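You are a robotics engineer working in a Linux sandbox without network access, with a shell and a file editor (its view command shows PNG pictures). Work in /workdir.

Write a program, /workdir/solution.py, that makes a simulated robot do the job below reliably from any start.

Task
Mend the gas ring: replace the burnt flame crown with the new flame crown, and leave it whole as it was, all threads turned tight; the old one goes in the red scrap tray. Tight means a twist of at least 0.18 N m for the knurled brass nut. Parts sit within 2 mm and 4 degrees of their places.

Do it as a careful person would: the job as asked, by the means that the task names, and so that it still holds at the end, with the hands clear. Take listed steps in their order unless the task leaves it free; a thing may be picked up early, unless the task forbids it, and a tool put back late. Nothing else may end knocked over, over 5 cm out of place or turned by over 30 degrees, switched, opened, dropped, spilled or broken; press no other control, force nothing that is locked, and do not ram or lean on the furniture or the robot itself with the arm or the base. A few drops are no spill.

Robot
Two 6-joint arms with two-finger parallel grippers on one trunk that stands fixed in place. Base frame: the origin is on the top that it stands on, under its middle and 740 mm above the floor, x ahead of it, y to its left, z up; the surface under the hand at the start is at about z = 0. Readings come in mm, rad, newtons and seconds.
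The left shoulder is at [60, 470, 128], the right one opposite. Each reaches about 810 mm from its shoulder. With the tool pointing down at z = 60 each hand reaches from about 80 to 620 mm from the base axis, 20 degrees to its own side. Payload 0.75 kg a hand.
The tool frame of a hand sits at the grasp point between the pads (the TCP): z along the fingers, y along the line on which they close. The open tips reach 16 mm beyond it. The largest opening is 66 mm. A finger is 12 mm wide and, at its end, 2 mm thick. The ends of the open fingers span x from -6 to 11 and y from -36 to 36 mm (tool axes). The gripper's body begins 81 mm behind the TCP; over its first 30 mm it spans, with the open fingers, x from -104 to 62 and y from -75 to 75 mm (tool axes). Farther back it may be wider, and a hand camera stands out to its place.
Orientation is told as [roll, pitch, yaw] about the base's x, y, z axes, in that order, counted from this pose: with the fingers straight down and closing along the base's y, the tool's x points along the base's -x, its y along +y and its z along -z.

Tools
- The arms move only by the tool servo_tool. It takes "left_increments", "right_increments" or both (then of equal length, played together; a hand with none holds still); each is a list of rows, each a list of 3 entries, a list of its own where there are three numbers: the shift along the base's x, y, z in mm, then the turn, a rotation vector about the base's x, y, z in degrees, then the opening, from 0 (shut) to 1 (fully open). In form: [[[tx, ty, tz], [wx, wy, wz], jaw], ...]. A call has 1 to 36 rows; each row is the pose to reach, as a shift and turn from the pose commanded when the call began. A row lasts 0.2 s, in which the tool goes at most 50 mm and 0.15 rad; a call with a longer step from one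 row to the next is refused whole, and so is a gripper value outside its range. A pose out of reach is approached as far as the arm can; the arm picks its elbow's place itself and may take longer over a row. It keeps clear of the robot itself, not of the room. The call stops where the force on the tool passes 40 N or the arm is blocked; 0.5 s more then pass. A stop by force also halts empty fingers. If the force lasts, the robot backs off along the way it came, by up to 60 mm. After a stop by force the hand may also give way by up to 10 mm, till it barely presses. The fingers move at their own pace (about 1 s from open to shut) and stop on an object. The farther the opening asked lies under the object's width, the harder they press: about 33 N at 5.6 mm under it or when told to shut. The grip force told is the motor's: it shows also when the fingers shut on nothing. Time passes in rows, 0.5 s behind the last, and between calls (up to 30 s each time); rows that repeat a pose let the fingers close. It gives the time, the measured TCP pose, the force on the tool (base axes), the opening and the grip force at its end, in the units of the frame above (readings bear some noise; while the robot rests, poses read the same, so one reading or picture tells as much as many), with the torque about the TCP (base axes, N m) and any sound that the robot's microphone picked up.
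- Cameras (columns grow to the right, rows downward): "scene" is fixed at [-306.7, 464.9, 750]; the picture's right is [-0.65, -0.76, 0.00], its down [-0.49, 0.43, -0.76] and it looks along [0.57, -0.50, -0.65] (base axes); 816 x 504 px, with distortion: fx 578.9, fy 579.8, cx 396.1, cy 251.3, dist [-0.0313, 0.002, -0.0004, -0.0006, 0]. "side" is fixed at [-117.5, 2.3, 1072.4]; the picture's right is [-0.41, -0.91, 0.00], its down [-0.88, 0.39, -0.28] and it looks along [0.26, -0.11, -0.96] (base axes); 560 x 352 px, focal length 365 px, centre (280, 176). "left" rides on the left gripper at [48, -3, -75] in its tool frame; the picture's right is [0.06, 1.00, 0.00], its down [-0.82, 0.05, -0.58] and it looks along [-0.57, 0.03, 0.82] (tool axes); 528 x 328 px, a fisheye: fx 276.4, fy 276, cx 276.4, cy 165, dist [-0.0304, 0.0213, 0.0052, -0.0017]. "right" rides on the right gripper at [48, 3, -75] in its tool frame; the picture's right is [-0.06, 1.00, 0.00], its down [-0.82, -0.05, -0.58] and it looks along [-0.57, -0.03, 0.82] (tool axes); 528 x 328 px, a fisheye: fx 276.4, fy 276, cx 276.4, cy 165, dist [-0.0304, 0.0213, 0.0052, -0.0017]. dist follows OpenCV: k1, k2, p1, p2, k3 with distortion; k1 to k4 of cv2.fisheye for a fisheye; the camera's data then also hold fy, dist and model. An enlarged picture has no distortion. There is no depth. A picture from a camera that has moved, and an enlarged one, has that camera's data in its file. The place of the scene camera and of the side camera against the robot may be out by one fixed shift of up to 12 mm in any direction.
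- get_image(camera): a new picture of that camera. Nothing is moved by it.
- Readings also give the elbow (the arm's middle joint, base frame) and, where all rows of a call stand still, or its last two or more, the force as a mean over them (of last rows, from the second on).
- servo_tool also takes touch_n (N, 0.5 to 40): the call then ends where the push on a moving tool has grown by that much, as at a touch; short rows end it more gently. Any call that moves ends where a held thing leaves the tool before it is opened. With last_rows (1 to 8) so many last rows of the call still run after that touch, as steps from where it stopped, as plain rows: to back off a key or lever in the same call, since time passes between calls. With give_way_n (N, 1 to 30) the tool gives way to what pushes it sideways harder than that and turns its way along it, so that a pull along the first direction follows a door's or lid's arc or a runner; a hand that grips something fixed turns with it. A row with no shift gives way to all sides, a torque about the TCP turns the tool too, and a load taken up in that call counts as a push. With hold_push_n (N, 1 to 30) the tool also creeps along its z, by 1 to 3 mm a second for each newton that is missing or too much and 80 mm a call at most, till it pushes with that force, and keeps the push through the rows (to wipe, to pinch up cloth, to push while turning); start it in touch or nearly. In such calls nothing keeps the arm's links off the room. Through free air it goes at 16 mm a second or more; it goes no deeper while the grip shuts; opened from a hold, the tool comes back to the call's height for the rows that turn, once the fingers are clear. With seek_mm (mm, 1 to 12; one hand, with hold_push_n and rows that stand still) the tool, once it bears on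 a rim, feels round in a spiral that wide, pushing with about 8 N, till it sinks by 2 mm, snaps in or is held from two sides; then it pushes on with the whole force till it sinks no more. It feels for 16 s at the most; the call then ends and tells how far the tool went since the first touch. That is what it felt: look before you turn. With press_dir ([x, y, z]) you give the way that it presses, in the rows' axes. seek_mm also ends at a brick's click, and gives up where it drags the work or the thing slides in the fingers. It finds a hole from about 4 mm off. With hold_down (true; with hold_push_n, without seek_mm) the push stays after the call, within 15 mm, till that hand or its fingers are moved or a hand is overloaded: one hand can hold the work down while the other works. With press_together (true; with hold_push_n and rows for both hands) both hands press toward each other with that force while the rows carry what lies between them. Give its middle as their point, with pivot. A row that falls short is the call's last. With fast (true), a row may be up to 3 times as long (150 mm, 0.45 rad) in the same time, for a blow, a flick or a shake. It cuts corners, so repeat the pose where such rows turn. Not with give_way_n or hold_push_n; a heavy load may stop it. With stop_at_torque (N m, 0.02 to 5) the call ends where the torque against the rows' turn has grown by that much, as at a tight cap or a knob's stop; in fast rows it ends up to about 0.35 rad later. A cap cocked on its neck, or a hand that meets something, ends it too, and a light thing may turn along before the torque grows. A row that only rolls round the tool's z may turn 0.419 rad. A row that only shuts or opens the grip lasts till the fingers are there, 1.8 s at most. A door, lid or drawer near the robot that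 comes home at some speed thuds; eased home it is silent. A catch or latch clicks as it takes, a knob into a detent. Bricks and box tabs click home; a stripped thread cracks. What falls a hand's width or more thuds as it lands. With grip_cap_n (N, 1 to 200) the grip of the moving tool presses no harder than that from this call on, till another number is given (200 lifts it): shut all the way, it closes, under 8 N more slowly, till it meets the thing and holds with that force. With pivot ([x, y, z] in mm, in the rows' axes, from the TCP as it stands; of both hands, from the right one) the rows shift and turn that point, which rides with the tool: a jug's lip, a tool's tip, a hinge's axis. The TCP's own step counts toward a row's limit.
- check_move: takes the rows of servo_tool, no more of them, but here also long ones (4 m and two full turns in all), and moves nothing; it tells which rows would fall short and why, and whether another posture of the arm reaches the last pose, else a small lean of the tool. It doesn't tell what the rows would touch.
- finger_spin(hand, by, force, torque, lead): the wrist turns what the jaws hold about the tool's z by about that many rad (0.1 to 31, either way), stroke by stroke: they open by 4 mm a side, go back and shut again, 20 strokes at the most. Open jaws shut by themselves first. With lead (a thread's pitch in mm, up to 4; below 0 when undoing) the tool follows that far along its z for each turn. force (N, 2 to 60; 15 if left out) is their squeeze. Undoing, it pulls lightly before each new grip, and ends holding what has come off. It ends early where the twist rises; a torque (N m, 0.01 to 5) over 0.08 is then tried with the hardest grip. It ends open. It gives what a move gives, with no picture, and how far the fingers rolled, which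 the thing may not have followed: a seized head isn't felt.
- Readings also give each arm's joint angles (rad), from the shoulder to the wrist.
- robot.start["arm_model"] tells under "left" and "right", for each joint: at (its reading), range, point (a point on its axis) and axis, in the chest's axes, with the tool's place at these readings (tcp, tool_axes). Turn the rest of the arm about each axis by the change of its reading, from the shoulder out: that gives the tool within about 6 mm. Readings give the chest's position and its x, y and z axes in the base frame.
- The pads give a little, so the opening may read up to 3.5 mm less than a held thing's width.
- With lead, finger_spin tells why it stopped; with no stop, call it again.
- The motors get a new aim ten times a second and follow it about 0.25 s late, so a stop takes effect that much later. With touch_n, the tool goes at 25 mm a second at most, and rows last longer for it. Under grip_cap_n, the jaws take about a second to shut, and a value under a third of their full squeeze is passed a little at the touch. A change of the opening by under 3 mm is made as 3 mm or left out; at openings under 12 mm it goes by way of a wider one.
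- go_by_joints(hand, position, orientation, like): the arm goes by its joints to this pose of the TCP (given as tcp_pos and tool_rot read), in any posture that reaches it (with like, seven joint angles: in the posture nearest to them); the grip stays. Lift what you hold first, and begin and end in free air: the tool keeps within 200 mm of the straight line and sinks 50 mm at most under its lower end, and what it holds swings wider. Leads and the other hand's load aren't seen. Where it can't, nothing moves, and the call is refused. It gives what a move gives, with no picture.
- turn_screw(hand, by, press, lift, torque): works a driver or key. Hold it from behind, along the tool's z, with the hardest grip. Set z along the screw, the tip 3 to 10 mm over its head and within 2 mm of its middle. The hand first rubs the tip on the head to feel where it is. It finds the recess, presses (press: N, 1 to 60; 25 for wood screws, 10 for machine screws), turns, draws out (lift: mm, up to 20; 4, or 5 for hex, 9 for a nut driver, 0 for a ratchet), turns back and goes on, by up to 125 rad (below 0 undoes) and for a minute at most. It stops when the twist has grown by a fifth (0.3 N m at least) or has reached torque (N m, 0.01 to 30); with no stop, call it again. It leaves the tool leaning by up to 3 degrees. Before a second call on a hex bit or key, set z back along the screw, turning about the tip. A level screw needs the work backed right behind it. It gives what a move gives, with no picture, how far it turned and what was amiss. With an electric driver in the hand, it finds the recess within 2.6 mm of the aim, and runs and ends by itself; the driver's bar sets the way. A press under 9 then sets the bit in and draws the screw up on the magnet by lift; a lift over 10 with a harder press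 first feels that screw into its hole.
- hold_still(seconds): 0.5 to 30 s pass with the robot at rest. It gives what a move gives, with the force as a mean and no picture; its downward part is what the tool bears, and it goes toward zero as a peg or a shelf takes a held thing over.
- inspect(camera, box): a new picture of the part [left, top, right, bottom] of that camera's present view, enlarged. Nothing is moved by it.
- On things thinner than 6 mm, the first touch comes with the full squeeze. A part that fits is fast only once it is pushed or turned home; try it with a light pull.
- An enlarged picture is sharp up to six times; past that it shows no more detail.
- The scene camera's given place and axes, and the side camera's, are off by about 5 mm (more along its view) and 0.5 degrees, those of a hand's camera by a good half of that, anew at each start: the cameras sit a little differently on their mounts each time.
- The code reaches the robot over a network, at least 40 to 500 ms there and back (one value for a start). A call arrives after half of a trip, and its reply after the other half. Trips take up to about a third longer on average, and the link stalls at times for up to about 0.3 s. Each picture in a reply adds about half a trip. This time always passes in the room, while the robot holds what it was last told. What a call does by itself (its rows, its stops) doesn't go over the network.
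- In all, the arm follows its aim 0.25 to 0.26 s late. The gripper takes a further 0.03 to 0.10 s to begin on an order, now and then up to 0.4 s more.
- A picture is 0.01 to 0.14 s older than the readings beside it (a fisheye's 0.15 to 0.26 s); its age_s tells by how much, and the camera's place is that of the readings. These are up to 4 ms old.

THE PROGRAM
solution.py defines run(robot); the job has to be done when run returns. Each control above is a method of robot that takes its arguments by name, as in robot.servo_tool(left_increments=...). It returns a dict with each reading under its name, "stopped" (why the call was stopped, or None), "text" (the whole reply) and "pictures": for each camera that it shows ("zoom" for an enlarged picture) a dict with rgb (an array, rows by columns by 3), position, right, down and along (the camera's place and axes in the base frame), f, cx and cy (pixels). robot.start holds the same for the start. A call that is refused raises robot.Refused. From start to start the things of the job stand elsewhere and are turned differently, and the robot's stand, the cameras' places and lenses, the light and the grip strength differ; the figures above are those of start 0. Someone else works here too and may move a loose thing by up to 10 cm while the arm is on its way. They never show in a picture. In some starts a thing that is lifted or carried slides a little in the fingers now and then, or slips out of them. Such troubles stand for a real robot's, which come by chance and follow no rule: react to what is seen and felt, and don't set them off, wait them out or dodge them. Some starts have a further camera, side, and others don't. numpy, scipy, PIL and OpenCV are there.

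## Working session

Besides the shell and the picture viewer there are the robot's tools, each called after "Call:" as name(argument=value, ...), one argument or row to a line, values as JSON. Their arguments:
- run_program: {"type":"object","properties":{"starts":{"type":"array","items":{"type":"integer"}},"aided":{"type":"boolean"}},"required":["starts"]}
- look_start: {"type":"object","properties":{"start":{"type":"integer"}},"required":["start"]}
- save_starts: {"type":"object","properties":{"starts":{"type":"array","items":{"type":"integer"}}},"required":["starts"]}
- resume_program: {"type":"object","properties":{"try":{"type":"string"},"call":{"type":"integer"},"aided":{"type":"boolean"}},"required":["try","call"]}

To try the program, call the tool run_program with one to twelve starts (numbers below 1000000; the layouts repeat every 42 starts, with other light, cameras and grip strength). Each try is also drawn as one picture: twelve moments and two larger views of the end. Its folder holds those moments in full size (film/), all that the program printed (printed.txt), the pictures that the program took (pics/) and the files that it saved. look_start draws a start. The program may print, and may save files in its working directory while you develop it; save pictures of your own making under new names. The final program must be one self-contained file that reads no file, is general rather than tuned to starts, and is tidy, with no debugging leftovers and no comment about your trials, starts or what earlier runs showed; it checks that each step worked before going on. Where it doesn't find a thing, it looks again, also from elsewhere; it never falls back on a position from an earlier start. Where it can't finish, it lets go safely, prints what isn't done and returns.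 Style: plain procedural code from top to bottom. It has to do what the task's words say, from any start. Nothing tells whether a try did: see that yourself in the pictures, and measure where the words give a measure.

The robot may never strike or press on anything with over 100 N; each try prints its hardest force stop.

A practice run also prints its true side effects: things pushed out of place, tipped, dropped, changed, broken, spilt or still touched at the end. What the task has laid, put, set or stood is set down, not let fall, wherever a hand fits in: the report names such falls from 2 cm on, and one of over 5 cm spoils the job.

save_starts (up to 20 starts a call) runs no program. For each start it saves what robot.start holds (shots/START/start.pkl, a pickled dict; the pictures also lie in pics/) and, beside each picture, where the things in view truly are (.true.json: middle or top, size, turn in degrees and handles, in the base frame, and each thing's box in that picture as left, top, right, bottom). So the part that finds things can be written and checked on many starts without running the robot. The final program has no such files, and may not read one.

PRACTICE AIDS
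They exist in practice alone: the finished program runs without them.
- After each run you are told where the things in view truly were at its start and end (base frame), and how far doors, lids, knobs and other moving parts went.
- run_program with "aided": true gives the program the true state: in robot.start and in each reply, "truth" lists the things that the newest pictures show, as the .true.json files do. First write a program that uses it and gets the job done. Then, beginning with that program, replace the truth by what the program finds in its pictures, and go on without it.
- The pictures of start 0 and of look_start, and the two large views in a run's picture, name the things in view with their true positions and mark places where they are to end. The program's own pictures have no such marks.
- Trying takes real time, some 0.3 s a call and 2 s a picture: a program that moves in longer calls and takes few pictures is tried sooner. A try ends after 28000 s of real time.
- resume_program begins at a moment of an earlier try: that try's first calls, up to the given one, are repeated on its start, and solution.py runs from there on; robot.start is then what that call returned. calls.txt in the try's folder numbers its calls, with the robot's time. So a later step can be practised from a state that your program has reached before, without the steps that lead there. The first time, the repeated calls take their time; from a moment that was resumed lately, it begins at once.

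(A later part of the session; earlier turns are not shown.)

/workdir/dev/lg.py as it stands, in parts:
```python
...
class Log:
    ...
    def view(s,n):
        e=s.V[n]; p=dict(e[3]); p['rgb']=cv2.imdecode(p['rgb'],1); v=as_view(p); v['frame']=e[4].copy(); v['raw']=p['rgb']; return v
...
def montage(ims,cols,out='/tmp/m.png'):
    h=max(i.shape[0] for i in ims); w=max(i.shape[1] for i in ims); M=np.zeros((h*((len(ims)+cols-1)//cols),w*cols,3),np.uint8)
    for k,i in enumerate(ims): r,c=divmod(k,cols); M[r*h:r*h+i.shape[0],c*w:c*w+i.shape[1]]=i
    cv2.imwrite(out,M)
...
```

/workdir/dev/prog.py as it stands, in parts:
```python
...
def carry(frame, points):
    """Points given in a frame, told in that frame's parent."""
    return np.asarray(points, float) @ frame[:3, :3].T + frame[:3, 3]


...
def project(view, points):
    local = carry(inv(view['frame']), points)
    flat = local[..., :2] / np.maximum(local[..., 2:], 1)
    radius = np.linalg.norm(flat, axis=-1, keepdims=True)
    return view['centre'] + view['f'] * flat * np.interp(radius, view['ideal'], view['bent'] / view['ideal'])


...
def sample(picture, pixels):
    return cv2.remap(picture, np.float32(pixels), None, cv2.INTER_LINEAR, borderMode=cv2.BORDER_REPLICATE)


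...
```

```bash
cd /workdir; cat dev/p1.py dev/p4.py; cat dev/tobs.py dev/offs.py dev/debug.py
```

```text
import cv2
import numpy as np
from scipy.spatial.transform import Rotation

# ---------------------------------------------------------------- poses

def pose(position=(0, 0, 0), turn=(0, 0, 0)):
    """A 4 x 4 pose from a position (mm) and a rotation vector (degrees)."""
    result = np.eye(4)
    result[:3, :3] = Rotation.from_rotvec(turn, degrees=True).as_matrix()
    result[:3, 3] = position
    return result


def inv(frame):
    return np.linalg.inv(frame)


def carry(frame, points):
    """Points given in a frame, told in that frame's parent."""
    return np.asarray(points, float) @ frame[:3, :3].T + frame[:3, 3]


def gap(start, end):
    """Shift (mm) and turn (degrees) from one pose to another, in the parent's axes."""
    turn = Rotation.from_matrix(end[:3, :3] @ start[:3, :3].T).as_rotvec(degrees=True)
    return np.r_[end[:3, 3] - start[:3, 3], turn]


def moved(frame, step):
    """The pose that lies one gap() away from frame."""
    result = pose(turn=step[3:] if len(step) > 3 else (0, 0, 0)) @ frame
    result[:3, 3] = frame[:3, 3] + step[:3]
    return result


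def at_height(frame, height):
    return moved(frame, (0, 0, height - frame[2, 3]))


def yaw_of(frame):
    return np.degrees(np.arctan2(frame[1, 0], frame[0, 0]))


def tilt_of(frame):
    return np.degrees(np.arccos(np.clip(frame[2, 2], -1, 1)))


def upright(frame, height=0):
    """The level pose at a height straight under or over this one."""
    return pose((*frame[:2, 3], height), (0, 0, yaw_of(frame)))


def unit(vectors):
    return vectors / (np.linalg.norm(vectors, axis=-1, keepdims=True) + 1e-12)

# ---------------------------------------------------------------- shapes

TABLE, BLUE, IRON, BRASS, ENAMEL, STEEL, RED, FINGER, SOOT, RUST = range(10)
PAINT = np.array([[105, 120, 85], [70, 105, 130], [55, 48, 44], [165, 108, 30], [190, 162, 125],
                  [150, 135, 115], [180, 70, 60], [27, 32, 20], [24, 12, 6], [55, 35, 20]], np.float32)


def skin(rings, paint):
    """The surface through a closed run of closed rings of points: its quads and its sharp edges."""
    a = np.asarray(rings, float)
    b, d = np.roll(a, -1, 1), np.roll(a, -1, 0)
    c = np.roll(b, -1, 0)
    area = np.cross(c - a, d - b)
    normal = unit(area) * np.sign(np.sum(area * a))
    edges = np.concatenate([np.stack([a, b, normal, np.roll(normal, 1, 0)], 2),
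                            np.stack([a, d, normal, np.roll(normal, 1, 1)], 2)]).reshape(-1, 4, 3)
    edges = edges[(np.linalg.norm(np.cross(edges[:, 2], edges[:, 3]), axis=1) > 0.02)
                  & (np.linalg.norm(edges[:, 0] - edges[:, 1], axis=1) > 0.01)]
    real = np.linalg.norm(area, axis=2) > 1e-6
    return {'quads': np.stack([a, b, c, d], 2)[real], 'normals': normal[real],
            'paint': np.full(real.sum(), paint), 'edges': edges}


def lathe(profile, paint, sides=32, frame=np.eye(4)):
    """A turned part from its (radius, height) outline."""
    angle = np.arange(sides) * 2 * np.pi / sides
    return skin([carry(frame, np.c_[r * np.cos(angle), r * np.sin(angle), np.full(sides, z)])
                 for r, z in profile], paint)


def ribs(outline, width, paint, angles):
    """Upright plates with a (radius, height) outline, one at each angle round the axis."""
    outline = np.array(outline, float)
    middle = np.broadcast_to(outline.mean(0), outline.shape)
    rings = [np.c_[ring[:, 0], np.full(len(ring), side * width / 2), ring[:, 1]]
             for ring, side in ((middle, -1), (outline, -1), (outline, 1), (middle, 1))]
    return joined(*[skin(carry(pose(turn=(0, 0, angle)), rings), paint) for angle in angles])


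def joined(*shapes):
    return {key: np.concatenate([shape[key] for shape in shapes]) for key in shapes[0]}


def placed(shape, frame):
    spin = frame[:3, :3].T
    return {'quads': carry(frame, shape['quads']), 'normals': shape['normals'] @ spin, 'paint': shape['paint'],
            'edges': np.concatenate([carry(frame, shape['edges'][:, :2]), shape['edges'][:, 2:] @ spin], 1)}

# ---------------------------------------------------------------- moving the arms

HANDS = ('left', 'right')
DOWN = np.diag([-1.0, 1, -1, 1])
UP = np.array([0.0, 0, 1])
TIP = 16
HAND_LENGTH = 200
CARRY_HEIGHT = 135
FULL_OPENING = 66
LANE = 335
ROLLS = np.arange(-150, 151, 15)


def require(condition, trouble):
    if not condition:
        raise RuntimeError(trouble)


def require_found(job, name, condition, trouble='is not where it was'):
    """As require(), and the thing counts as lost so that it is searched for."""
    if not condition:
        lose(job, name)
    require(condition, f'the {name} {trouble}')


def polar(job, hand, frame):
    """Distance (mm) and bearing (degrees) of a pose from the arm's upright axis."""
    x, y = frame[:2, 3] - job['shoulder'][hand][:2]
    return np.hypot(x, y), np.degrees(np.arctan2(y, x))


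def tool_pose(job, hand):
    """The tool's reading, corrected by what the hand's camera has shown of its height and tilt."""
    frame = pose(job['reading'][hand + '_tcp_pos'])
    frame[:3, :3] = Rotation.from_euler('xyz', job['reading'][hand + '_tool_rot']).as_matrix()
    swing = pose(turn=(0, 0, polar(job, hand, frame)[1]))
    return moved(frame @ DOWN, carry(swing, job['trim'][hand]).ravel())


def where(job, name):
    """The pose of a hand or a thing in the robot's frame. A thing's pose is kept relative to what it is on."""
    if name in HANDS:
        return tool_pose(job, name)
    return np.eye(4) if name == 'table' else where(job, job['on'][name]) @ job['pose'][name]


def note(job, name, body, frame):
    job['on'][name], job['pose'][name] = body, inv(where(job, body)) @ frame
    job['lost'].discard(name)


def lose(job, name):
    """Keep no more of a thing than the place on the table round which to look for it."""
    note(job, name, 'table', upright(where(job, name)))
    job['lost'].add(name)


def load(job, body):
    """What is on a thing or in a hand."""
    return [name for name in job['on'] if job['on'][name] == body]


def known(job, name):
    return name not in SHAPE or name not in job['lost'] and known(job, job['on'][name])


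def servo(job, hand, steps, **stops):
    """Play a list of gap() steps, each counted from the present command, and let the arm come to rest."""
    rows = [[[float(x) for x in step[:3]], [float(x) for x in step[3:]], job['jaw'][hand]] for step in steps]
    job['reading'] = job['robot'].servo_tool(**{hand + '_increments': rows + rows[-1:] * 2}, **stops)
    job['roll axis'][hand] = carry(pose(turn=rows[-1][1]), job['roll axis'][hand])
    for name in load(job, hand):
        require_found(job, name, grips(job, hand, name), 'slipped out of the fingers')
    require(stops or not job['reading']['stopped'], job['reading']['stopped'])


def grips(job, hand, name):
    return -4 < job['reading'][hand + '_width'] - WIDTH[name] < 3


def push(job, hand):
    """The upward force on the tool (N), with the joints' friction in it."""
    return job['reading'].get(hand + '_mean force', job['reading'][hand + '_wrist_force'])[2]


def set_jaw(job, hand, width):
    job['jaw'][hand] = min(width / FULL_OPENING, 1.0)
    servo(job, hand, np.zeros((1, 6)))


def glide(job, hand, target):
    """One straight move to the target, without winding the wrist up."""
    start = tool_pose(job, hand)
    bearings = [polar(job, hand, frame)[1] for frame in (start, target)]
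    ends = [gap(DOWN, moved(frame, (0, 0, 0, 0, 0, -bearing))) for frame, bearing in zip((start, target), bearings)]
    shift, turn = np.linalg.norm((ends[1] - ends[0]).reshape(2, 3), axis=1)
    shares = [0]
    while shares[-1] < 1:
        distance = polar(job, hand, pose((ends[0] + shares[-1] * (ends[1] - ends[0]))[:3]))[0]
        shares.append(shares[-1] + 1 / max(shift / 25, (turn + np.degrees(shift / distance)) / 7.5, 1))
    path = [ends[0] + share / shares[-1] * (ends[1] - ends[0]) for share in shares]
    path = [pose(p[:3], (0, 0, polar(job, hand, pose(p[:3]))[1])) @ pose(turn=p[3:]) @ DOWN for p in path]
    for k in range(0, len(path) - 1, 30):
        servo(job, hand, [gap(path[k], frame) for frame in path[k + 1:k + 31]])


def swing(job, hand, shift):
    """A small shift made by wrist and shoulder alone, which stick far less than waist and elbow."""
    tool = tool_pose(job, hand)
    arm = (tool[:3, 3] - job['shoulder'][hand]) * [1, 1, 0]
    lift = np.dot(shift, tool[:3, 2]) / tool[2, 2] * UP
    turn = np.cross(tool[:3, 2], shift - lift) / HAND_LENGTH + np.cross(arm, lift) / (arm @ arm)
    return np.r_[shift, np.degrees(turn)]


def settle(job, hand, target, within):
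    """Take up the joints' give and friction till the tool reads within so many mm of the target."""
    for tries in range(24):
        if push(job, hand) > 6 and abs(gap(tool_pose(job, hand), target)[2]) < 3.5:
            target = moved(target, 0.8 * UP)  # it has touched down already
        error = gap(tool_pose(job, hand), target)
        allowed = within * max(tries / 7, 1)
        high = abs(error[2]) > allowed + 0.7
        require(abs(push(job, hand)) < 14, 'the hand met something')
        if np.abs(error[:3]).max() > allowed + 2.5 or np.linalg.norm(error[3:]) > 0.8 + allowed / 2:
            glide(job, hand, target)
        elif high or np.hypot(*error[:2]) > allowed:
            servo(job, hand, [swing(job, hand, np.r_[error[:2], high * (error[2] + 0.5 * np.sign(error[2]))])])
        else:
            return
    require(False, 'the hand did not get to its place')


def travel(job, hand, target):
    """Rise, cross above the things on the table and in front of those at its back, and come down to the target."""
    start = tool_pose(job, hand)
    if start[2, 3] < CARRY_HEIGHT - 10:
        settle(job, hand, at_height(start, CARRY_HEIGHT), 5)
    start, above = (at_height(frame, max(frame[2, 3], CARRY_HEIGHT)) for frame in (start, target))
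    for frame in (start, above):
        if frame[0, 3] > LANE and abs(above[1, 3] - start[1, 3]) > 100:
            glide(job, hand, moved(frame, (LANE - frame[0, 3], 0, 0)))
    glide(job, hand, above)
    settle(job, hand, target, 5)


def aimed(job, hand, point, roll=0, lean=0):
    """The tool with its fingertips at a point, rolled from the arm's own bearing and leaning away from its camera."""
    yaw = polar(job, hand, pose(point))[1] + roll
    return pose(point, (0, 0, yaw)) @ pose(turn=(0, -lean, 0)) @ DOWN @ pose((0, 0, -TIP))


def strain(job, hand, tool):
    """By how many mm the wrist would be too far out or too close in, at this pose or above it."""
    wrist = carry(at_height(tool, CARRY_HEIGHT), (0, 0, -HAND_LENGTH)) - job['shoulder'][hand]
    return max(np.linalg.norm(wrist) - 580, 150 - np.hypot(*wrist[:2]), 0)


def roll_of(job, hand, tool):
    return (yaw_of(tool @ DOWN) - polar(job, hand, tool)[1] + 180) % 360 - 180


def effort(job, hand, tool):
    """How awkward a pose is for the arm; of two like poses, the one nearer to the present roll is easier."""
    roll, present = roll_of(job, hand, tool), roll_of(job, hand, tool_pose(job, hand))
    return abs(roll) + 0.3 * abs(roll - present) + 10 * strain(job, hand, tool)


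def easiest(job, hand, tools):
    return min(tools, key=lambda tool: effort(job, hand, tool))


def park(job, hand):
    x, y, _ = job['shoulder'][hand]
    travel(job, hand, aimed(job, hand, (x + 200, y - 110 * np.sign(y), 250)))


def use(job, hand):
    """Get the other arm out of this one's way."""
    if job['busy'] not in (None, hand):
        park(job, job['busy'])
    job['busy'] = hand
# replay every logged observe() with the present code
import sys,time,collections,copy; sys.path.insert(0,'/workdir/dev')
from lg import *
out=collections.defaultdict(list); rec=[]
_fit=prog.fit
def fit2(views,shape,*a,**k):
    r=_fit(views,shape,*a,**k); w=[n for n,s in SHAPE.items() if s is shape]; rec.append((w[0] if w else '+',r)); return r
prog.fit=fit2
_trim=prog.trim_arm
def trim2(*a): rec.append(('trim',None)); return _trim(*a)
prog.trim_arm=trim2
only=[a for a in sys.argv[1:] if not a.startswith('runs')]
for run in [a for a in sys.argv[1:] if a.startswith('runs')]:
    g=Log(run); step=''
    for e in g.L:
        if e[0]!='enter': continue
        if e[2]=='bring': step=' '.join(e[3][1:])
        if e[2]=='spot_on' and 'old' in step: break
        if e[2]!='observe' or (only and not any(o in step for o in only)): continue
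        n=e[1]+1
        if n+1 not in g.V: continue
        job=copy.deepcopy(g.job(n)); job.setdefault('lost',set()); vs=[g.view(n),g.view(n+1)]; prog.take_view=lambda *a: vs.pop(0)
        a=e[3][1:]; rec.clear(); t=time.time()
        y0=job['pose']['base']
        try: prog.observe(job,*a[:2],*[max(int(x),30) for x in a[2:]])
        except RuntimeError as x: print(run,n,x)
        if abs(gap(y0,job['pose']['base'])[5])>5: print(run,n,'yaw jump %.0f -> %.0f'%(yaw_of(y0),yaw_of(job['pose']['base'])))
        ph='a'; fits={}
        for w,r in rec:
            if w=='trim': ph='b'
            else: fits.setdefault((ph,w),[]).append(r[1:])
        for (ph,w),v in fits.items():
            out[(step,'body' if w=='+' else 'held' if ph=='a' else 'part',w if w!='+' else (a+['?'])[1])].append(max(v)+(run[-2:].strip('t'),n+1,len(v)))
for k,v in out.items():
    v=sorted(v); print('%-15s %-4s %-9s'%k,len(v),'wide',sum(x[4]>3 for x in v),' '.join('%.2f/%d(%s:%d)'%x[:4] for x in v[:3]),'med %.2f'%v[len(v)//2][0])
import sys,glob; sys.path.insert(0,'/workdir/dev')
from lg import *
for run in sys.argv[1:]:
    g=Log(run); out=[]
    E=[e for e in g.L if e[0]=='enter']
    for k,e in enumerate(E):
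        if e[2]=='let_go' and e[3][3]=='base' and e[3][2]!='nut':
            name=e[3][2]; ob=[x for x in E[k:] if x[2]=='observe'][0]; after=[x for x in E[k:] if x[1]>=ob[1]+2][0][4]
            R=after['pose']['base'][:2,:2]; tr=g.V[ob[1]+2][6]; s=''
            if tr:
                r=tr['ring']; stud=np.array(r[0])-40.3*np.array([np.cos(np.radians(r[2])),np.sin(np.radians(r[2]))]); s='T %4.1f %4.1f'%tuple(np.array(tr[name][0])-stud)
            out.append('%s held %4.1f %4.1f seen %4.1f %4.1f %s'%(name[:3],*(R@ob[4]['pose'][name][:2,3]),*(R@after['pose'][name][:2,3]),s))
    print(run[14:],' | '.join(out))

# ======== debug wrapper
import pickle, traceback, copy, time
np.set_printoptions(precision=2, suppress=True, linewidth=200)
_NAMES = {'pan support': 'support', 'new flame crown': 'new crown', 'burnt flame crown': 'old crown', 'enamel burner cap': 'cap',
          'knurled brass nut': 'nut', 'red scrap tray': 'tray', 'cast iron gas ring': 'ring', 'leaflet': 'leaflet'}
_D = {'log': [], 'n': 0, 'job': None, 'truth': {}, 'depth': 0, 'out': open('trace.txt', 'w'), 'views': 0}
def _say(*a): print('%4d' % _D['n'], ' ' * _D['depth'], *a, file=_D['out'], flush=True)
def _state(job): return copy.deepcopy({k: v for k, v in job.items() if k not in ('robot', 'reading', 'bare')})
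def _note(r):
    for t in r.get('truth') or []:
        if t['name'] in _NAMES and 'centre' in t:
            v = (t['centre'][:2], t['foot_top_z'], t['yaw'], t['tilt'])
            if _D['truth'].get(_NAMES[t['name']]) != v: _say('   TRUE', _NAMES[t['name']], v)
            _D['truth'][_NAMES[t['name']]] = v
class _Spy:
    def __init__(s, robot): s._r = robot; s.start = robot.start; s.Refused = robot.Refused
    def __getattr__(s, k):
        def f(**a):
            r = getattr(s._r, k)(**a); _D['n'] += 1; _note(r)
            _D['log'].append(('call', _D['n'], k, a, {x: y for x, y in r.items() if x not in ('pictures', 'truth')}))
            if r.get('stopped'): _say('STOPPED', k, r['stopped'])
            for l in r['text'].split('\n'):
                if 'sound' in l.lower() or 'heard' in l.lower(): _say('SOUND', l[:200])
            if k == 'finger_spin': _say('SPIN', a, [l for l in r['text'].split('\n') if not l.startswith(('left_', 'right_', 'chest'))])
            for p in (r.get('pictures') or {}).values():
                q = dict(p); q['rgb'] = cv2.imencode('.jpg', p['rgb'], [cv2.IMWRITE_JPEG_QUALITY, 97, cv2.IMWRITE_JPEG_SAMPLING_FACTOR, 0x111111])[1]; _D['pic'] = q
            return r
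        return f
def _short(x):
    if isinstance(x, np.ndarray): return str(np.round(x[:3, 3] if x.shape == (4, 4) else x, 1)) if x.size <= 16 else '..'
    if isinstance(x, (list, tuple)): return '[' + ','.join(_short(y) for y in x[:14]) + ']'
    return '' if isinstance(x, dict) else ('%.2f' % x if isinstance(x, float) else str(x))
def _trace(name):
    if name not in globals(): return
    inner = globals()[name]
    def outer(*a, **k):
        _say(name, *[_short(x) for x in a]); _D['depth'] += 1
        _D['log'].append(('enter', _D['n'], name, [_short(x) for x in a], _state(_D['job'])))
        try: r = inner(*a, **k)
        except Exception as x:
            if name == 'bring': _say('TROUBLE', x)
            raise
        finally: _D['depth'] -= 1
        if r is not None and name != 'observe': _say('=', name, _short(r))
        return r
    globals()[name] = outer
_take_view = take_view
def take_view(job, camera, box=None):
    v = _take_view(job, camera, box); v['id'] = _D['n']
    _D['log'].append(('view', _D['n'], camera, _D['pic'], v['frame'].copy(), _state(job), dict(_D['truth']),
                      {h: (tool_pose(job, h), job['reading'][h + '_width']) for h in ('left', 'right')}))
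    return v
def _which(shape):
    for k, s in SHAPE.items():
        if s is shape: return k
    return 'fingers' if shape['paint'][0] == FINGER else '+' + _D['whole']
_whole_shape = whole_shape
def whole_shape(job, name): _D['whole'] = name; return _whole_shape(job, name)
_fit = fit
def fit(views, shape, guess, others, *a, **k):
    r = _fit(views, shape, guess, others, *a, **k); w = _which(shape); up = pose((0, 0, 70 if w == '+base' else 0))
    _say('  fit', w, 'q %.2f n %d' % r[1:3], 'at', (r[0] @ up)[:3, 3], 'yaw %.1f' % yaw_of(r[0]), 'moved', gap(guess @ up, r[0] @ up))
    _D['log'].append(('fit', _D['n'], w, [v.get('id') for v in views], guess, r, [(_which(s), f, s['quads'][..., 1].max() * 2 - 84) for s, f in others], _state(_D['job'])))
    return r
_trim_arm = trim_arm
def trim_arm(job, hand, *a):
    r = _trim_arm(job, hand, *a); _say('  trim', job['trim'][hand].ravel()[2:5]); return r
_see_part = see_part
def see_part(job, views, name):
    _see_part(job, views, name); P = job['pose'][name]; _say('  part', name, P[:3, 3], 'tilt %.1f yaw %.1f' % (tilt_of(P), yaw_of(P)), seated(job, name), _D['truth'].get(name))
_settle = settle
def settle(job, hand, target, within, *a, **k):
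    n = _D['n']; r = _settle(job, hand, target, within, *a, **k)
    _say('settle', _short(target), within, 'calls', _D['n'] - n, 'left', gap(tool_pose(job, hand), target), 'F', np.array(job['reading'][hand + '_wrist_force']))
    return r
_set_jaw = set_jaw
def set_jaw(job, hand, width, *a, **k):
    t = tool_pose(job, hand); r = _set_jaw(job, hand, width, *a, **k)
    _say('jaw', width, '->', job['reading'][hand + '_width'], job['reading'][hand + '_grasp_force'], 'shift', gap(t, tool_pose(job, hand))); return r
for _n in 'park find_mount observe reach_round sink let_go set_down put_on free_spot unscrew screw_on lift tip_over spot spot_near choose_roll clear_hands bring back_off tighten wrench twist_steps'.split(): _trace(_n)
_mend = mend
def mend(job):
    _D['job'] = job; _note(job['reading'])
    if SEED_TRUTH:
        for k, n in (('base', 'support'), ('new crown', 'new crown'), ('tray', 'tray')):
            if n in _D['truth']: note(job, k, 'table', pose(_D['truth'][n][0] + [0], (0, 0, _D['truth'][n][2])))
    return (globals().get('script') or _mend)(job)
_run = run
def run(robot):
    _D['log'].append(('start', 0, {x: y for x, y in robot.start.items() if x != 'pictures'}))
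    try: _run(_Spy(robot))
    except Exception: print(traceback.format_exc().strip().split('\n')[-1]); _say(traceback.format_exc())
    finally: pickle.dump(_D['log'], open('log.pkl', 'wb')); print('calls', _D['n'], 'cpu %.0f' % time.process_time())
SEED_TRUTH = False
```

```bash
cd /workdir; export OPENBLAS_NUM_THREADS=1; cat dev/lg.py; ls runs | tail -30; python3 dev/offs.py runs/033_* runs/034_*
```

```text
import sys,pickle; sys.path.insert(0,'/workdir/dev')
from prog import *
import prog
np.set_printoptions(precision=2,suppress=True,linewidth=200)
class Log:
    def __init__(s,run):
        s.L=pickle.load(open(run+'/log.pkl','rb')); s.V={e[1]:e for e in s.L if e[0]=='view'}; s.F=[e for e in s.L if e[0]=='fit']
    def view(s,n):
        e=s.V[n]; p=dict(e[3]); p['rgb']=cv2.imdecode(p['rgb'],1); v=as_view(p); v['frame']=e[4].copy(); v['raw']=p['rgb']; return v
    def shape(s,w,state,n):
        if w[0]=='+': return whole_shape(state,w[1:])
        if w=='fingers': e=s.V[n]; return finger_shape(e[7][e[2]][1])
        return SHAPE[w]
    def others(s,f): return [(finger_shape(w) if o=='fingers' else SHAPE[o],fr) for o,fr,w in f[6]]
    def job(s,n):
        j=dict(s.V[n][5]); j['reading']=([s.L[0][2]]+[e[4] for e in s.L if e[0]=='call' and e[1]<=n and 'left_tcp_pos' in e[4]])[-1]; return j
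    def draw(s,n,scale=1.5,only=None):
        v=s.view(n); im=cv2.resize(np.clip(255*(v['raw']/255.)**0.7,0,255).astype(np.uint8)[...,::-1],None,fx=scale,fy=scale,interpolation=cv2.INTER_CUBIC).copy()
        best={}
        for f in s.F:
            if n in f[3] and (f[2] not in best or f[5][1]>=best[f[2]][5][1]): best[f[2]]=f
        t=str(n)
        for k,(w,f) in enumerate(best.items()):
            if only and w not in only: continue
            others=s.others(f)
            pts,nrm,paint=outline(v,s.shape(w,f[7],n),f[5][0],others,5)
            for p in project(v,carry(f[5][0],pts)): cv2.circle(im,tuple(int(x) for x in np.rint(((p+.5)*scale-.5)*8)),7,[(0,255,255),(255,0,255),(0,255,0),(0,0,255)][k%4],-1,cv2.LINE_AA,3)
            t+=' %s %.2f'%(w,f[5][1])
        cv2.putText(im,t,(4,16),0,0.5,(255,255,255),1,cv2.LINE_AA)
        return im
def montage(ims,cols,out='/tmp/m.png'):
    h=max(i.shape[0] for i in ims); w=max(i.shape[1] for i in ims); M=np.zeros((h*((len(ims)+cols-1)//cols),w*cols,3),np.uint8)
    for k,i in enumerate(ims): r,c=divmod(k,cols); M[r*h:r*h+i.shape[0],c*w:c*w+i.shape[1]]=i
    cv2.imwrite(out,M)
if __name__=='__main__':
    # lg.py scale cols run:n,n,n run:n ...
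    ims=[]
    for a in sys.argv[3:]:
        r,ns=a.split(':'); g=Log('runs/'+r)
        ims+=[g.draw(int(n),float(sys.argv[1])) for n in ns.split(',')]
    montage(ims,int(sys.argv[2]))
025_start26
026_start26
027_start0
027_start8
028_start0
028_start8
029_start0
029_start8
030_start0
030_start8
031_start0
031_start8
032_start15
032_start2
033_start16
033_start26
033_start3
033_start4
033_start5
033_start6
034_start49
034_start51
034_start52
034_start53
034_start54
034_start55
034_start59
034_start60
034_start63
034_start64
16 new held  0.5 -0.5 seen  0.4 -0.4 T  0.0 -1.0 | cap held -0.5  0.0 seen -0.5  0.0 T -1.0  0.0 | sup held  0.2 -1.1 seen  0.3 -1.0 T  1.0 -1.0
26 new held  0.7 -0.3 seen  0.7 -0.2 T  0.8 -0.5 | cap held  0.1 -0.5 seen  0.1 -0.6 T -0.2 -0.5 | sup held  0.8 -0.7 seen  1.0 -0.5 T  0.8 -0.5
3 new held  0.1 -0.6 seen  0.1 -0.5 T -0.1  0.4 | cap held -0.2  0.4 seen -0.2  0.4 T -0.1  0.4 | sup held  0.1  0.8 seen  0.1  0.6 T -0.7  1.1
4 new held  0.8 -0.4 seen  0.7 -0.3 T  1.0 -1.1 | cap held -0.4 -0.3 seen -0.3 -0.4 T -0.0 -1.1 | sup held  0.2  0.5 seen  0.1  0.5 T -0.0 -0.1
5 new held  0.0  0.2 seen -0.0  0.3 T -0.1 -0.3 | cap held  0.2  0.3 seen  0.2  0.4 T -0.1  0.7 | sup held -0.0 -0.2 seen -0.1 -0.3 T -0.1 -0.3
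6 new held -0.1  0.2 seen -0.1  0.3 T -0.1  0.8 | cap held -0.3 -0.4 seen -0.3 -0.4 T -0.1 -0.2 | sup held -0.1 -1.0 seen -0.1 -0.8 T  0.9 -0.2
49 new held  0.3 -0.8 seen  0.2 -0.7 T  0.8 -0.4 | cap held  0.2 -0.3 seen  0.2 -0.4 T  0.8 -0.4 | sup held  1.2 -1.7 seen -0.6  0.0 T -0.2 -0.4
51 new held -0.1 -0.1 seen -0.1  0.4 T -0.2  1.2 | cap held  0.3  0.4 seen  0.3  0.5 T  0.8  1.2 | sup held  0.1 -0.0 seen  0.1 -0.0 T -0.7  0.6
52 new held -0.3 -0.5 seen -0.3 -0.4 T  0.1 -0.8 | cap held  0.5  0.0 seen  0.5  0.2 T  1.1  0.2 | sup held  0.3  0.1 seen  0.3  0.2 T -0.5  0.6
53 new held -0.4  0.1 seen -0.5  0.3 T  0.2 -0.1 | cap held  0.2  0.3 seen  0.2  0.3 T  0.2  0.9 | sup held  0.1 -0.2 seen -0.0 -0.0 T  0.2 -0.1
54 new held -0.3 -0.1 seen -0.4  0.1 T -0.3  0.8 | cap held  0.1  0.4 seen  0.1  0.5 T  0.7  0.8 | sup held  0.6  0.0 seen  0.6 -0.1 T  0.7 -0.2
55 new held  0.0 -0.7 seen  0.4 -0.4 T  0.4 -0.3 | cap held  0.2  0.4 seen  0.2  0.3 T  0.4 -0.3 | sup held  0.1  0.2 seen  0.0  0.2 T  0.4  0.7
59 new held -0.2 -0.7 seen -0.2 -0.5 T -0.1 -0.9 | cap held  0.0  0.2 seen  0.1  0.3 T -0.1  0.1 | sup held  0.8  0.4 seen  0.3  0.4 T -0.1 -1.9
60 new held  0.5 -0.7 seen  0.3 -0.7 T  0.7 -0.8 | cap held  0.3 -0.4 seen  0.3 -0.5 T  0.7 -0.8 | sup held  0.5  0.4 seen  0.4  0.2 T  0.0 -0.7
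63 new held  0.3 -0.0 seen  0.2 -0.0 T  0.5 -0.5 | cap held -0.2 -0.5 seen -0.1 -0.6 T -0.5 -0.5 | sup held -0.3 -0.5 seen -0.2 -0.4 T -0.5  0.5
64 new held  0.6 -0.4 seen  0.6 -0.3 T  0.5 -1.2 | cap held  0.1 -0.5 seen  0.1 -0.6 T  0.5 -1.2 | sup held -0.3 -0.3 seen  0.1 -0.1 T  0.5  0.8
```

```bash
cd /workdir; grep -n "bring  support base" runs/034_start59/trace.txt | head; tail -42 runs/034_start59/trace.txt | cut -c1-200
```

```text
1135: 806  bring  support base
 872       TRUE support ([218.0, -31.0], [66.0, 106.0], -50.0, 1)
 874       TRUE support ([218.0, -32.0], [65.0, 104.0], -50.0, 0)
 875       TRUE support ([219.0, -31.0], [64.0, 103.0], -50.0, 0)
 877       TRUE support ([219.0, -31.0], [63.0, 102.0], -50.0, 0)
 877    settle [244.7 -12.6 101.5] 0.4 calls 11 left [-0.35 -0.36  1.02 -0.27  0.49 -0.48] F [ 0.5  0.9 -2.7]
 877    sink  right [244.7 -12.6  92.5] 4
 878        TRUE support ([218.0, -32.0], [61.0, 100.0], -50.0, 0)
 879        TRUE support ([219.0, -30.0], [59.0, 98.0], -50.0, 0)
 880        TRUE support ([219.0, -30.0], [57.0, 96.0], -50.0, 0)
 881        TRUE support ([219.0, -31.0], [56.0, 94.0], -50.0, 0)
 882    = sink 0.28
 882    observe  right base
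 884       fit support q 0.85 n 346 at [220.35 -34.02  56.26] yaw -48.2 moved [-0.05 -0.19  0.24 -0.27  0.13  0.06]
 884       fit +base q 0.83 n 689 at [219.58 -34.45  70.03] yaw -48.5 moved [ 0.03  0.32  0.03  0.06 -0.02 -0.  ]
 884       trim [-1.21 -2.81 -0.71]
 884    let_go  right support base
 885        TRUE new crown ([218.0, -31.0], [46.0, 60.0], -20.0, 0)
 885        TRUE cap ([218.0, -30.0], [60.0, 69.0], -52.0, 0)
 885        TRUE support ([218.0, -33.0], [56.0, 94.0], -50.0, 0)
 886     jaw 19.7 -> 19.5 0.1 shift [ 0.1   1.   -0.2   0.28 -0.06  0.01]
 888     settle [244.6 -12.9 127.2] 4 calls 2 left [-0.4  -1.3   0.3   0.13 -0.13 -0.22] F [-0.5 -0.6 -3. ]
 889     jaw 66 -> 65.7 0.1 shift [ 0.2  0.3  0.8 -0.   0.  -0. ]
 889   observe  right support
 891      fit +base q 0.46 n 1454 at [219.15 -36.56  69.31] yaw -47.7 moved [-0.42 -2.09 -0.69  2.19 -1.03  0.8 ]
 891      fit +base q 0.46 n 1464 at [219.14 -36.56  69.31] yaw -47.7 moved [-0.01  0.    0.01 -0.   -0.01  0.  ]
 891      fit +base q 0.36 n 1292 at [219.61 -34.96  70.22] yaw -86.8 moved [ 0.46  1.6   0.92 -4.05  2.3   0.88]
 891      fit +base q 0.46 n 1458 at [219.14 -36.58  69.28] yaw -47.7 moved [-0.01 -0.02 -0.03  0.12  0.17 -4.99]
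 891      fit +base q 0.46 n 1459 at [219.13 -36.56  69.3 ] yaw -47.7 moved [-0.01  0.02  0.02 -0.02  0.   -0.02]
 891      fit +base q 0.36 n 1294 at [219.61 -34.96  70.2 ] yaw -86.9 moved [ 0.48  1.63  0.92 -4.06  2.31  0.77]
 891      fit +base q 0.46 n 1450 at [219.17 -36.55  69.2 ] yaw -47.7 moved [ 0.03  0.03 -0.08  0.1   0.17 -5.  ]
 891      trim [-1.99 -2.67  1.74]
 891      fit support q 0.91 n 602 at [217.95 -39.43  57.05] yaw -48.0 moved [-0.88 -1.07  0.82 -2.28  1.14 -0.55]
 891      fit support q 0.43 n 586 at [218.36 -38.41  56.  ] yaw -47.9 moved [ 0.42  1.02 -0.   -0.    0.    0.09]
 891      part support [-0.08  0.48 56.  ] tilt 0.0 yaw -0.1 True ([218.0, -33.0], [56.0, 94.0], -50.0, 0)
 891  clear_hands 
 891   back_off 
 892    jaw 76.0 -> 66.0 0.0 shift [0. 0. 0. 0. 0. 0.]
 894    jaw 66 -> 66.0 0.0 shift [0. 0. 0. 0. 0. 0.]
 895    jaw 75.7 -> 65.7 0.0 shift [ 0.1  0.   0.3 -0.   0.  -0. ]
 897    jaw 66 -> 65.7 0.1 shift [ 0.1   0.1   0.5   0.16 -0.01  0.  ]
 897   park  right
 899    settle [ 260.1 -360.   266. ] 5 calls 1 left [ 0.3   1.7  -1.01 -0.46 -0.27  0.35] F [1.8 1.1 2.4]
```

```bash
cd /workdir; export OPENBLAS_NUM_THREADS=1; cat dev/ed.py; cat > /tmp/gl.py <<'E'
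import sys; sys.path.insert(0,'/workdir/dev')
from lg import *
ims=[]
for run,ns in (('034_start59',(529,530,541,542)),):
    g=Log('runs/'+run)
    for n in ns:
        if n not in g.V: print('no',n); continue
        v=g.view(n); f=[f for f in g.F if n in f[3] and 'nut' in f[2]]
        if not f: continue
        f=max(f,key=lambda f:f[5][1]); fr=f[5][0]
        a=np.radians(np.arange(0,360,45))
        for r,z in ((9,13),(16,13),(20,0)):
            pts=carry(fr,np.c_[r*np.cos(a),r*np.sin(a),np.full(8,z)])
            print(n,r,sample(v['rgb'],project(v,pts)[None])[0].astype(int).tolist())
        print('max',v['rgb'].reshape(-1,3).max(0),'median',np.median(v['rgb'].reshape(-1,3),0))
        ims.append(np.ascontiguousarray(v['raw'][...,::-1]))
montage(ims,2)
E
python3 /tmp/gl.py
```

```text
class Ed:
    def __init__(s,p): s.p=p; s.s=open(p).read()
    def swap(e,name,new):
        s=e.s; i=s.index('\ndef '+name+'(')+1
        import re
        m=re.search(r'\n\n+(?=[^\s])',s[i:]); j=i+m.start() if m else len(s)
        e.s=s[:i]+new.strip('\n')+s[j:] if new else s[:i]+s[j:].lstrip('\n')
        if not e.s.endswith('\n'): e.s+='\n'
    def rep(e,a,b,n=1):
        assert e.s.count(a)>=1,('missing',a)
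        assert n==0 or e.s.count(a)==n,('count',e.s.count(a),a)
        e.s=e.s.replace(a,b)
    def save(e): open(e.p,'w').write(e.s)
529 9 [[211, 158, 67], [187, 139, 57], [211, 158, 67], [245, 227, 133], [244, 248, 184], [244, 247, 179], [244, 217, 120], [223, 168, 72]]
529 16 [[39, 38, 16], [38, 38, 20], [83, 85, 74], [121, 125, 106], [178, 182, 159], [171, 175, 153], [129, 131, 111], [87, 88, 78]]
529 20 [[59, 63, 48], [54, 61, 46], [71, 76, 62], [100, 103, 88], [244, 249, 194], [226, 223, 161], [106, 108, 94], [73, 78, 63]]
max [249.29 252.11 212.52] median [74.1  77.88 57.77]
530 9 [[174, 130, 53], [152, 111, 45], [184, 136, 57], [229, 189, 95], [231, 222, 142], [231, 220, 139], [227, 183, 88], [193, 143, 59]]
530 16 [[35, 35, 14], [40, 42, 23], [72, 73, 63], [103, 107, 90], [153, 158, 137], [144, 149, 129], [110, 112, 93], [79, 80, 69]]
530 20 [[44, 48, 36], [43, 48, 33], [62, 66, 55], [89, 92, 77], [231, 228, 154], [228, 225, 151], [96, 99, 83], [63, 67, 54]]
max [233.54 238.24 188.15] median [59.3  65.21 47.82]
541 9 [[240, 245, 210], [240, 244, 181], [239, 242, 173], [239, 243, 181], [240, 245, 204], [239, 245, 222], [240, 245, 230], [241, 246, 226]]
541 16 [[113, 113, 90], [134, 143, 116], [144, 153, 124], [140, 149, 122], [143, 153, 125], [145, 153, 129], [110, 109, 78], [66, 57, 24]]
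541 20 [[134, 144, 119], [130, 138, 113], [150, 156, 122], [166, 168, 127], [146, 155, 129], [146, 157, 131], [151, 162, 136], [139, 153, 125]]
max [243.69 246.35 231.06] median [111.73 123.32  94.24]
542 9 [[226, 227, 156], [226, 215, 132], [225, 210, 124], [227, 215, 132], [225, 224, 150], [226, 232, 179], [225, 231, 195], [227, 232, 185]]
542 16 [[82, 83, 68], [105, 113, 92], [117, 128, 104], [115, 126, 100], [116, 126, 103], [120, 129, 106], [73, 74, 50], [52, 46, 18]]
542 20 [[110, 117, 96], [100, 107, 87], [117, 126, 102], [128, 130, 94], [120, 130, 107], [121, 130, 108], [125, 135, 112], [114, 127, 101]]
max [228.36 233.77 202.41] median [104.32 118.91  93.35]
```

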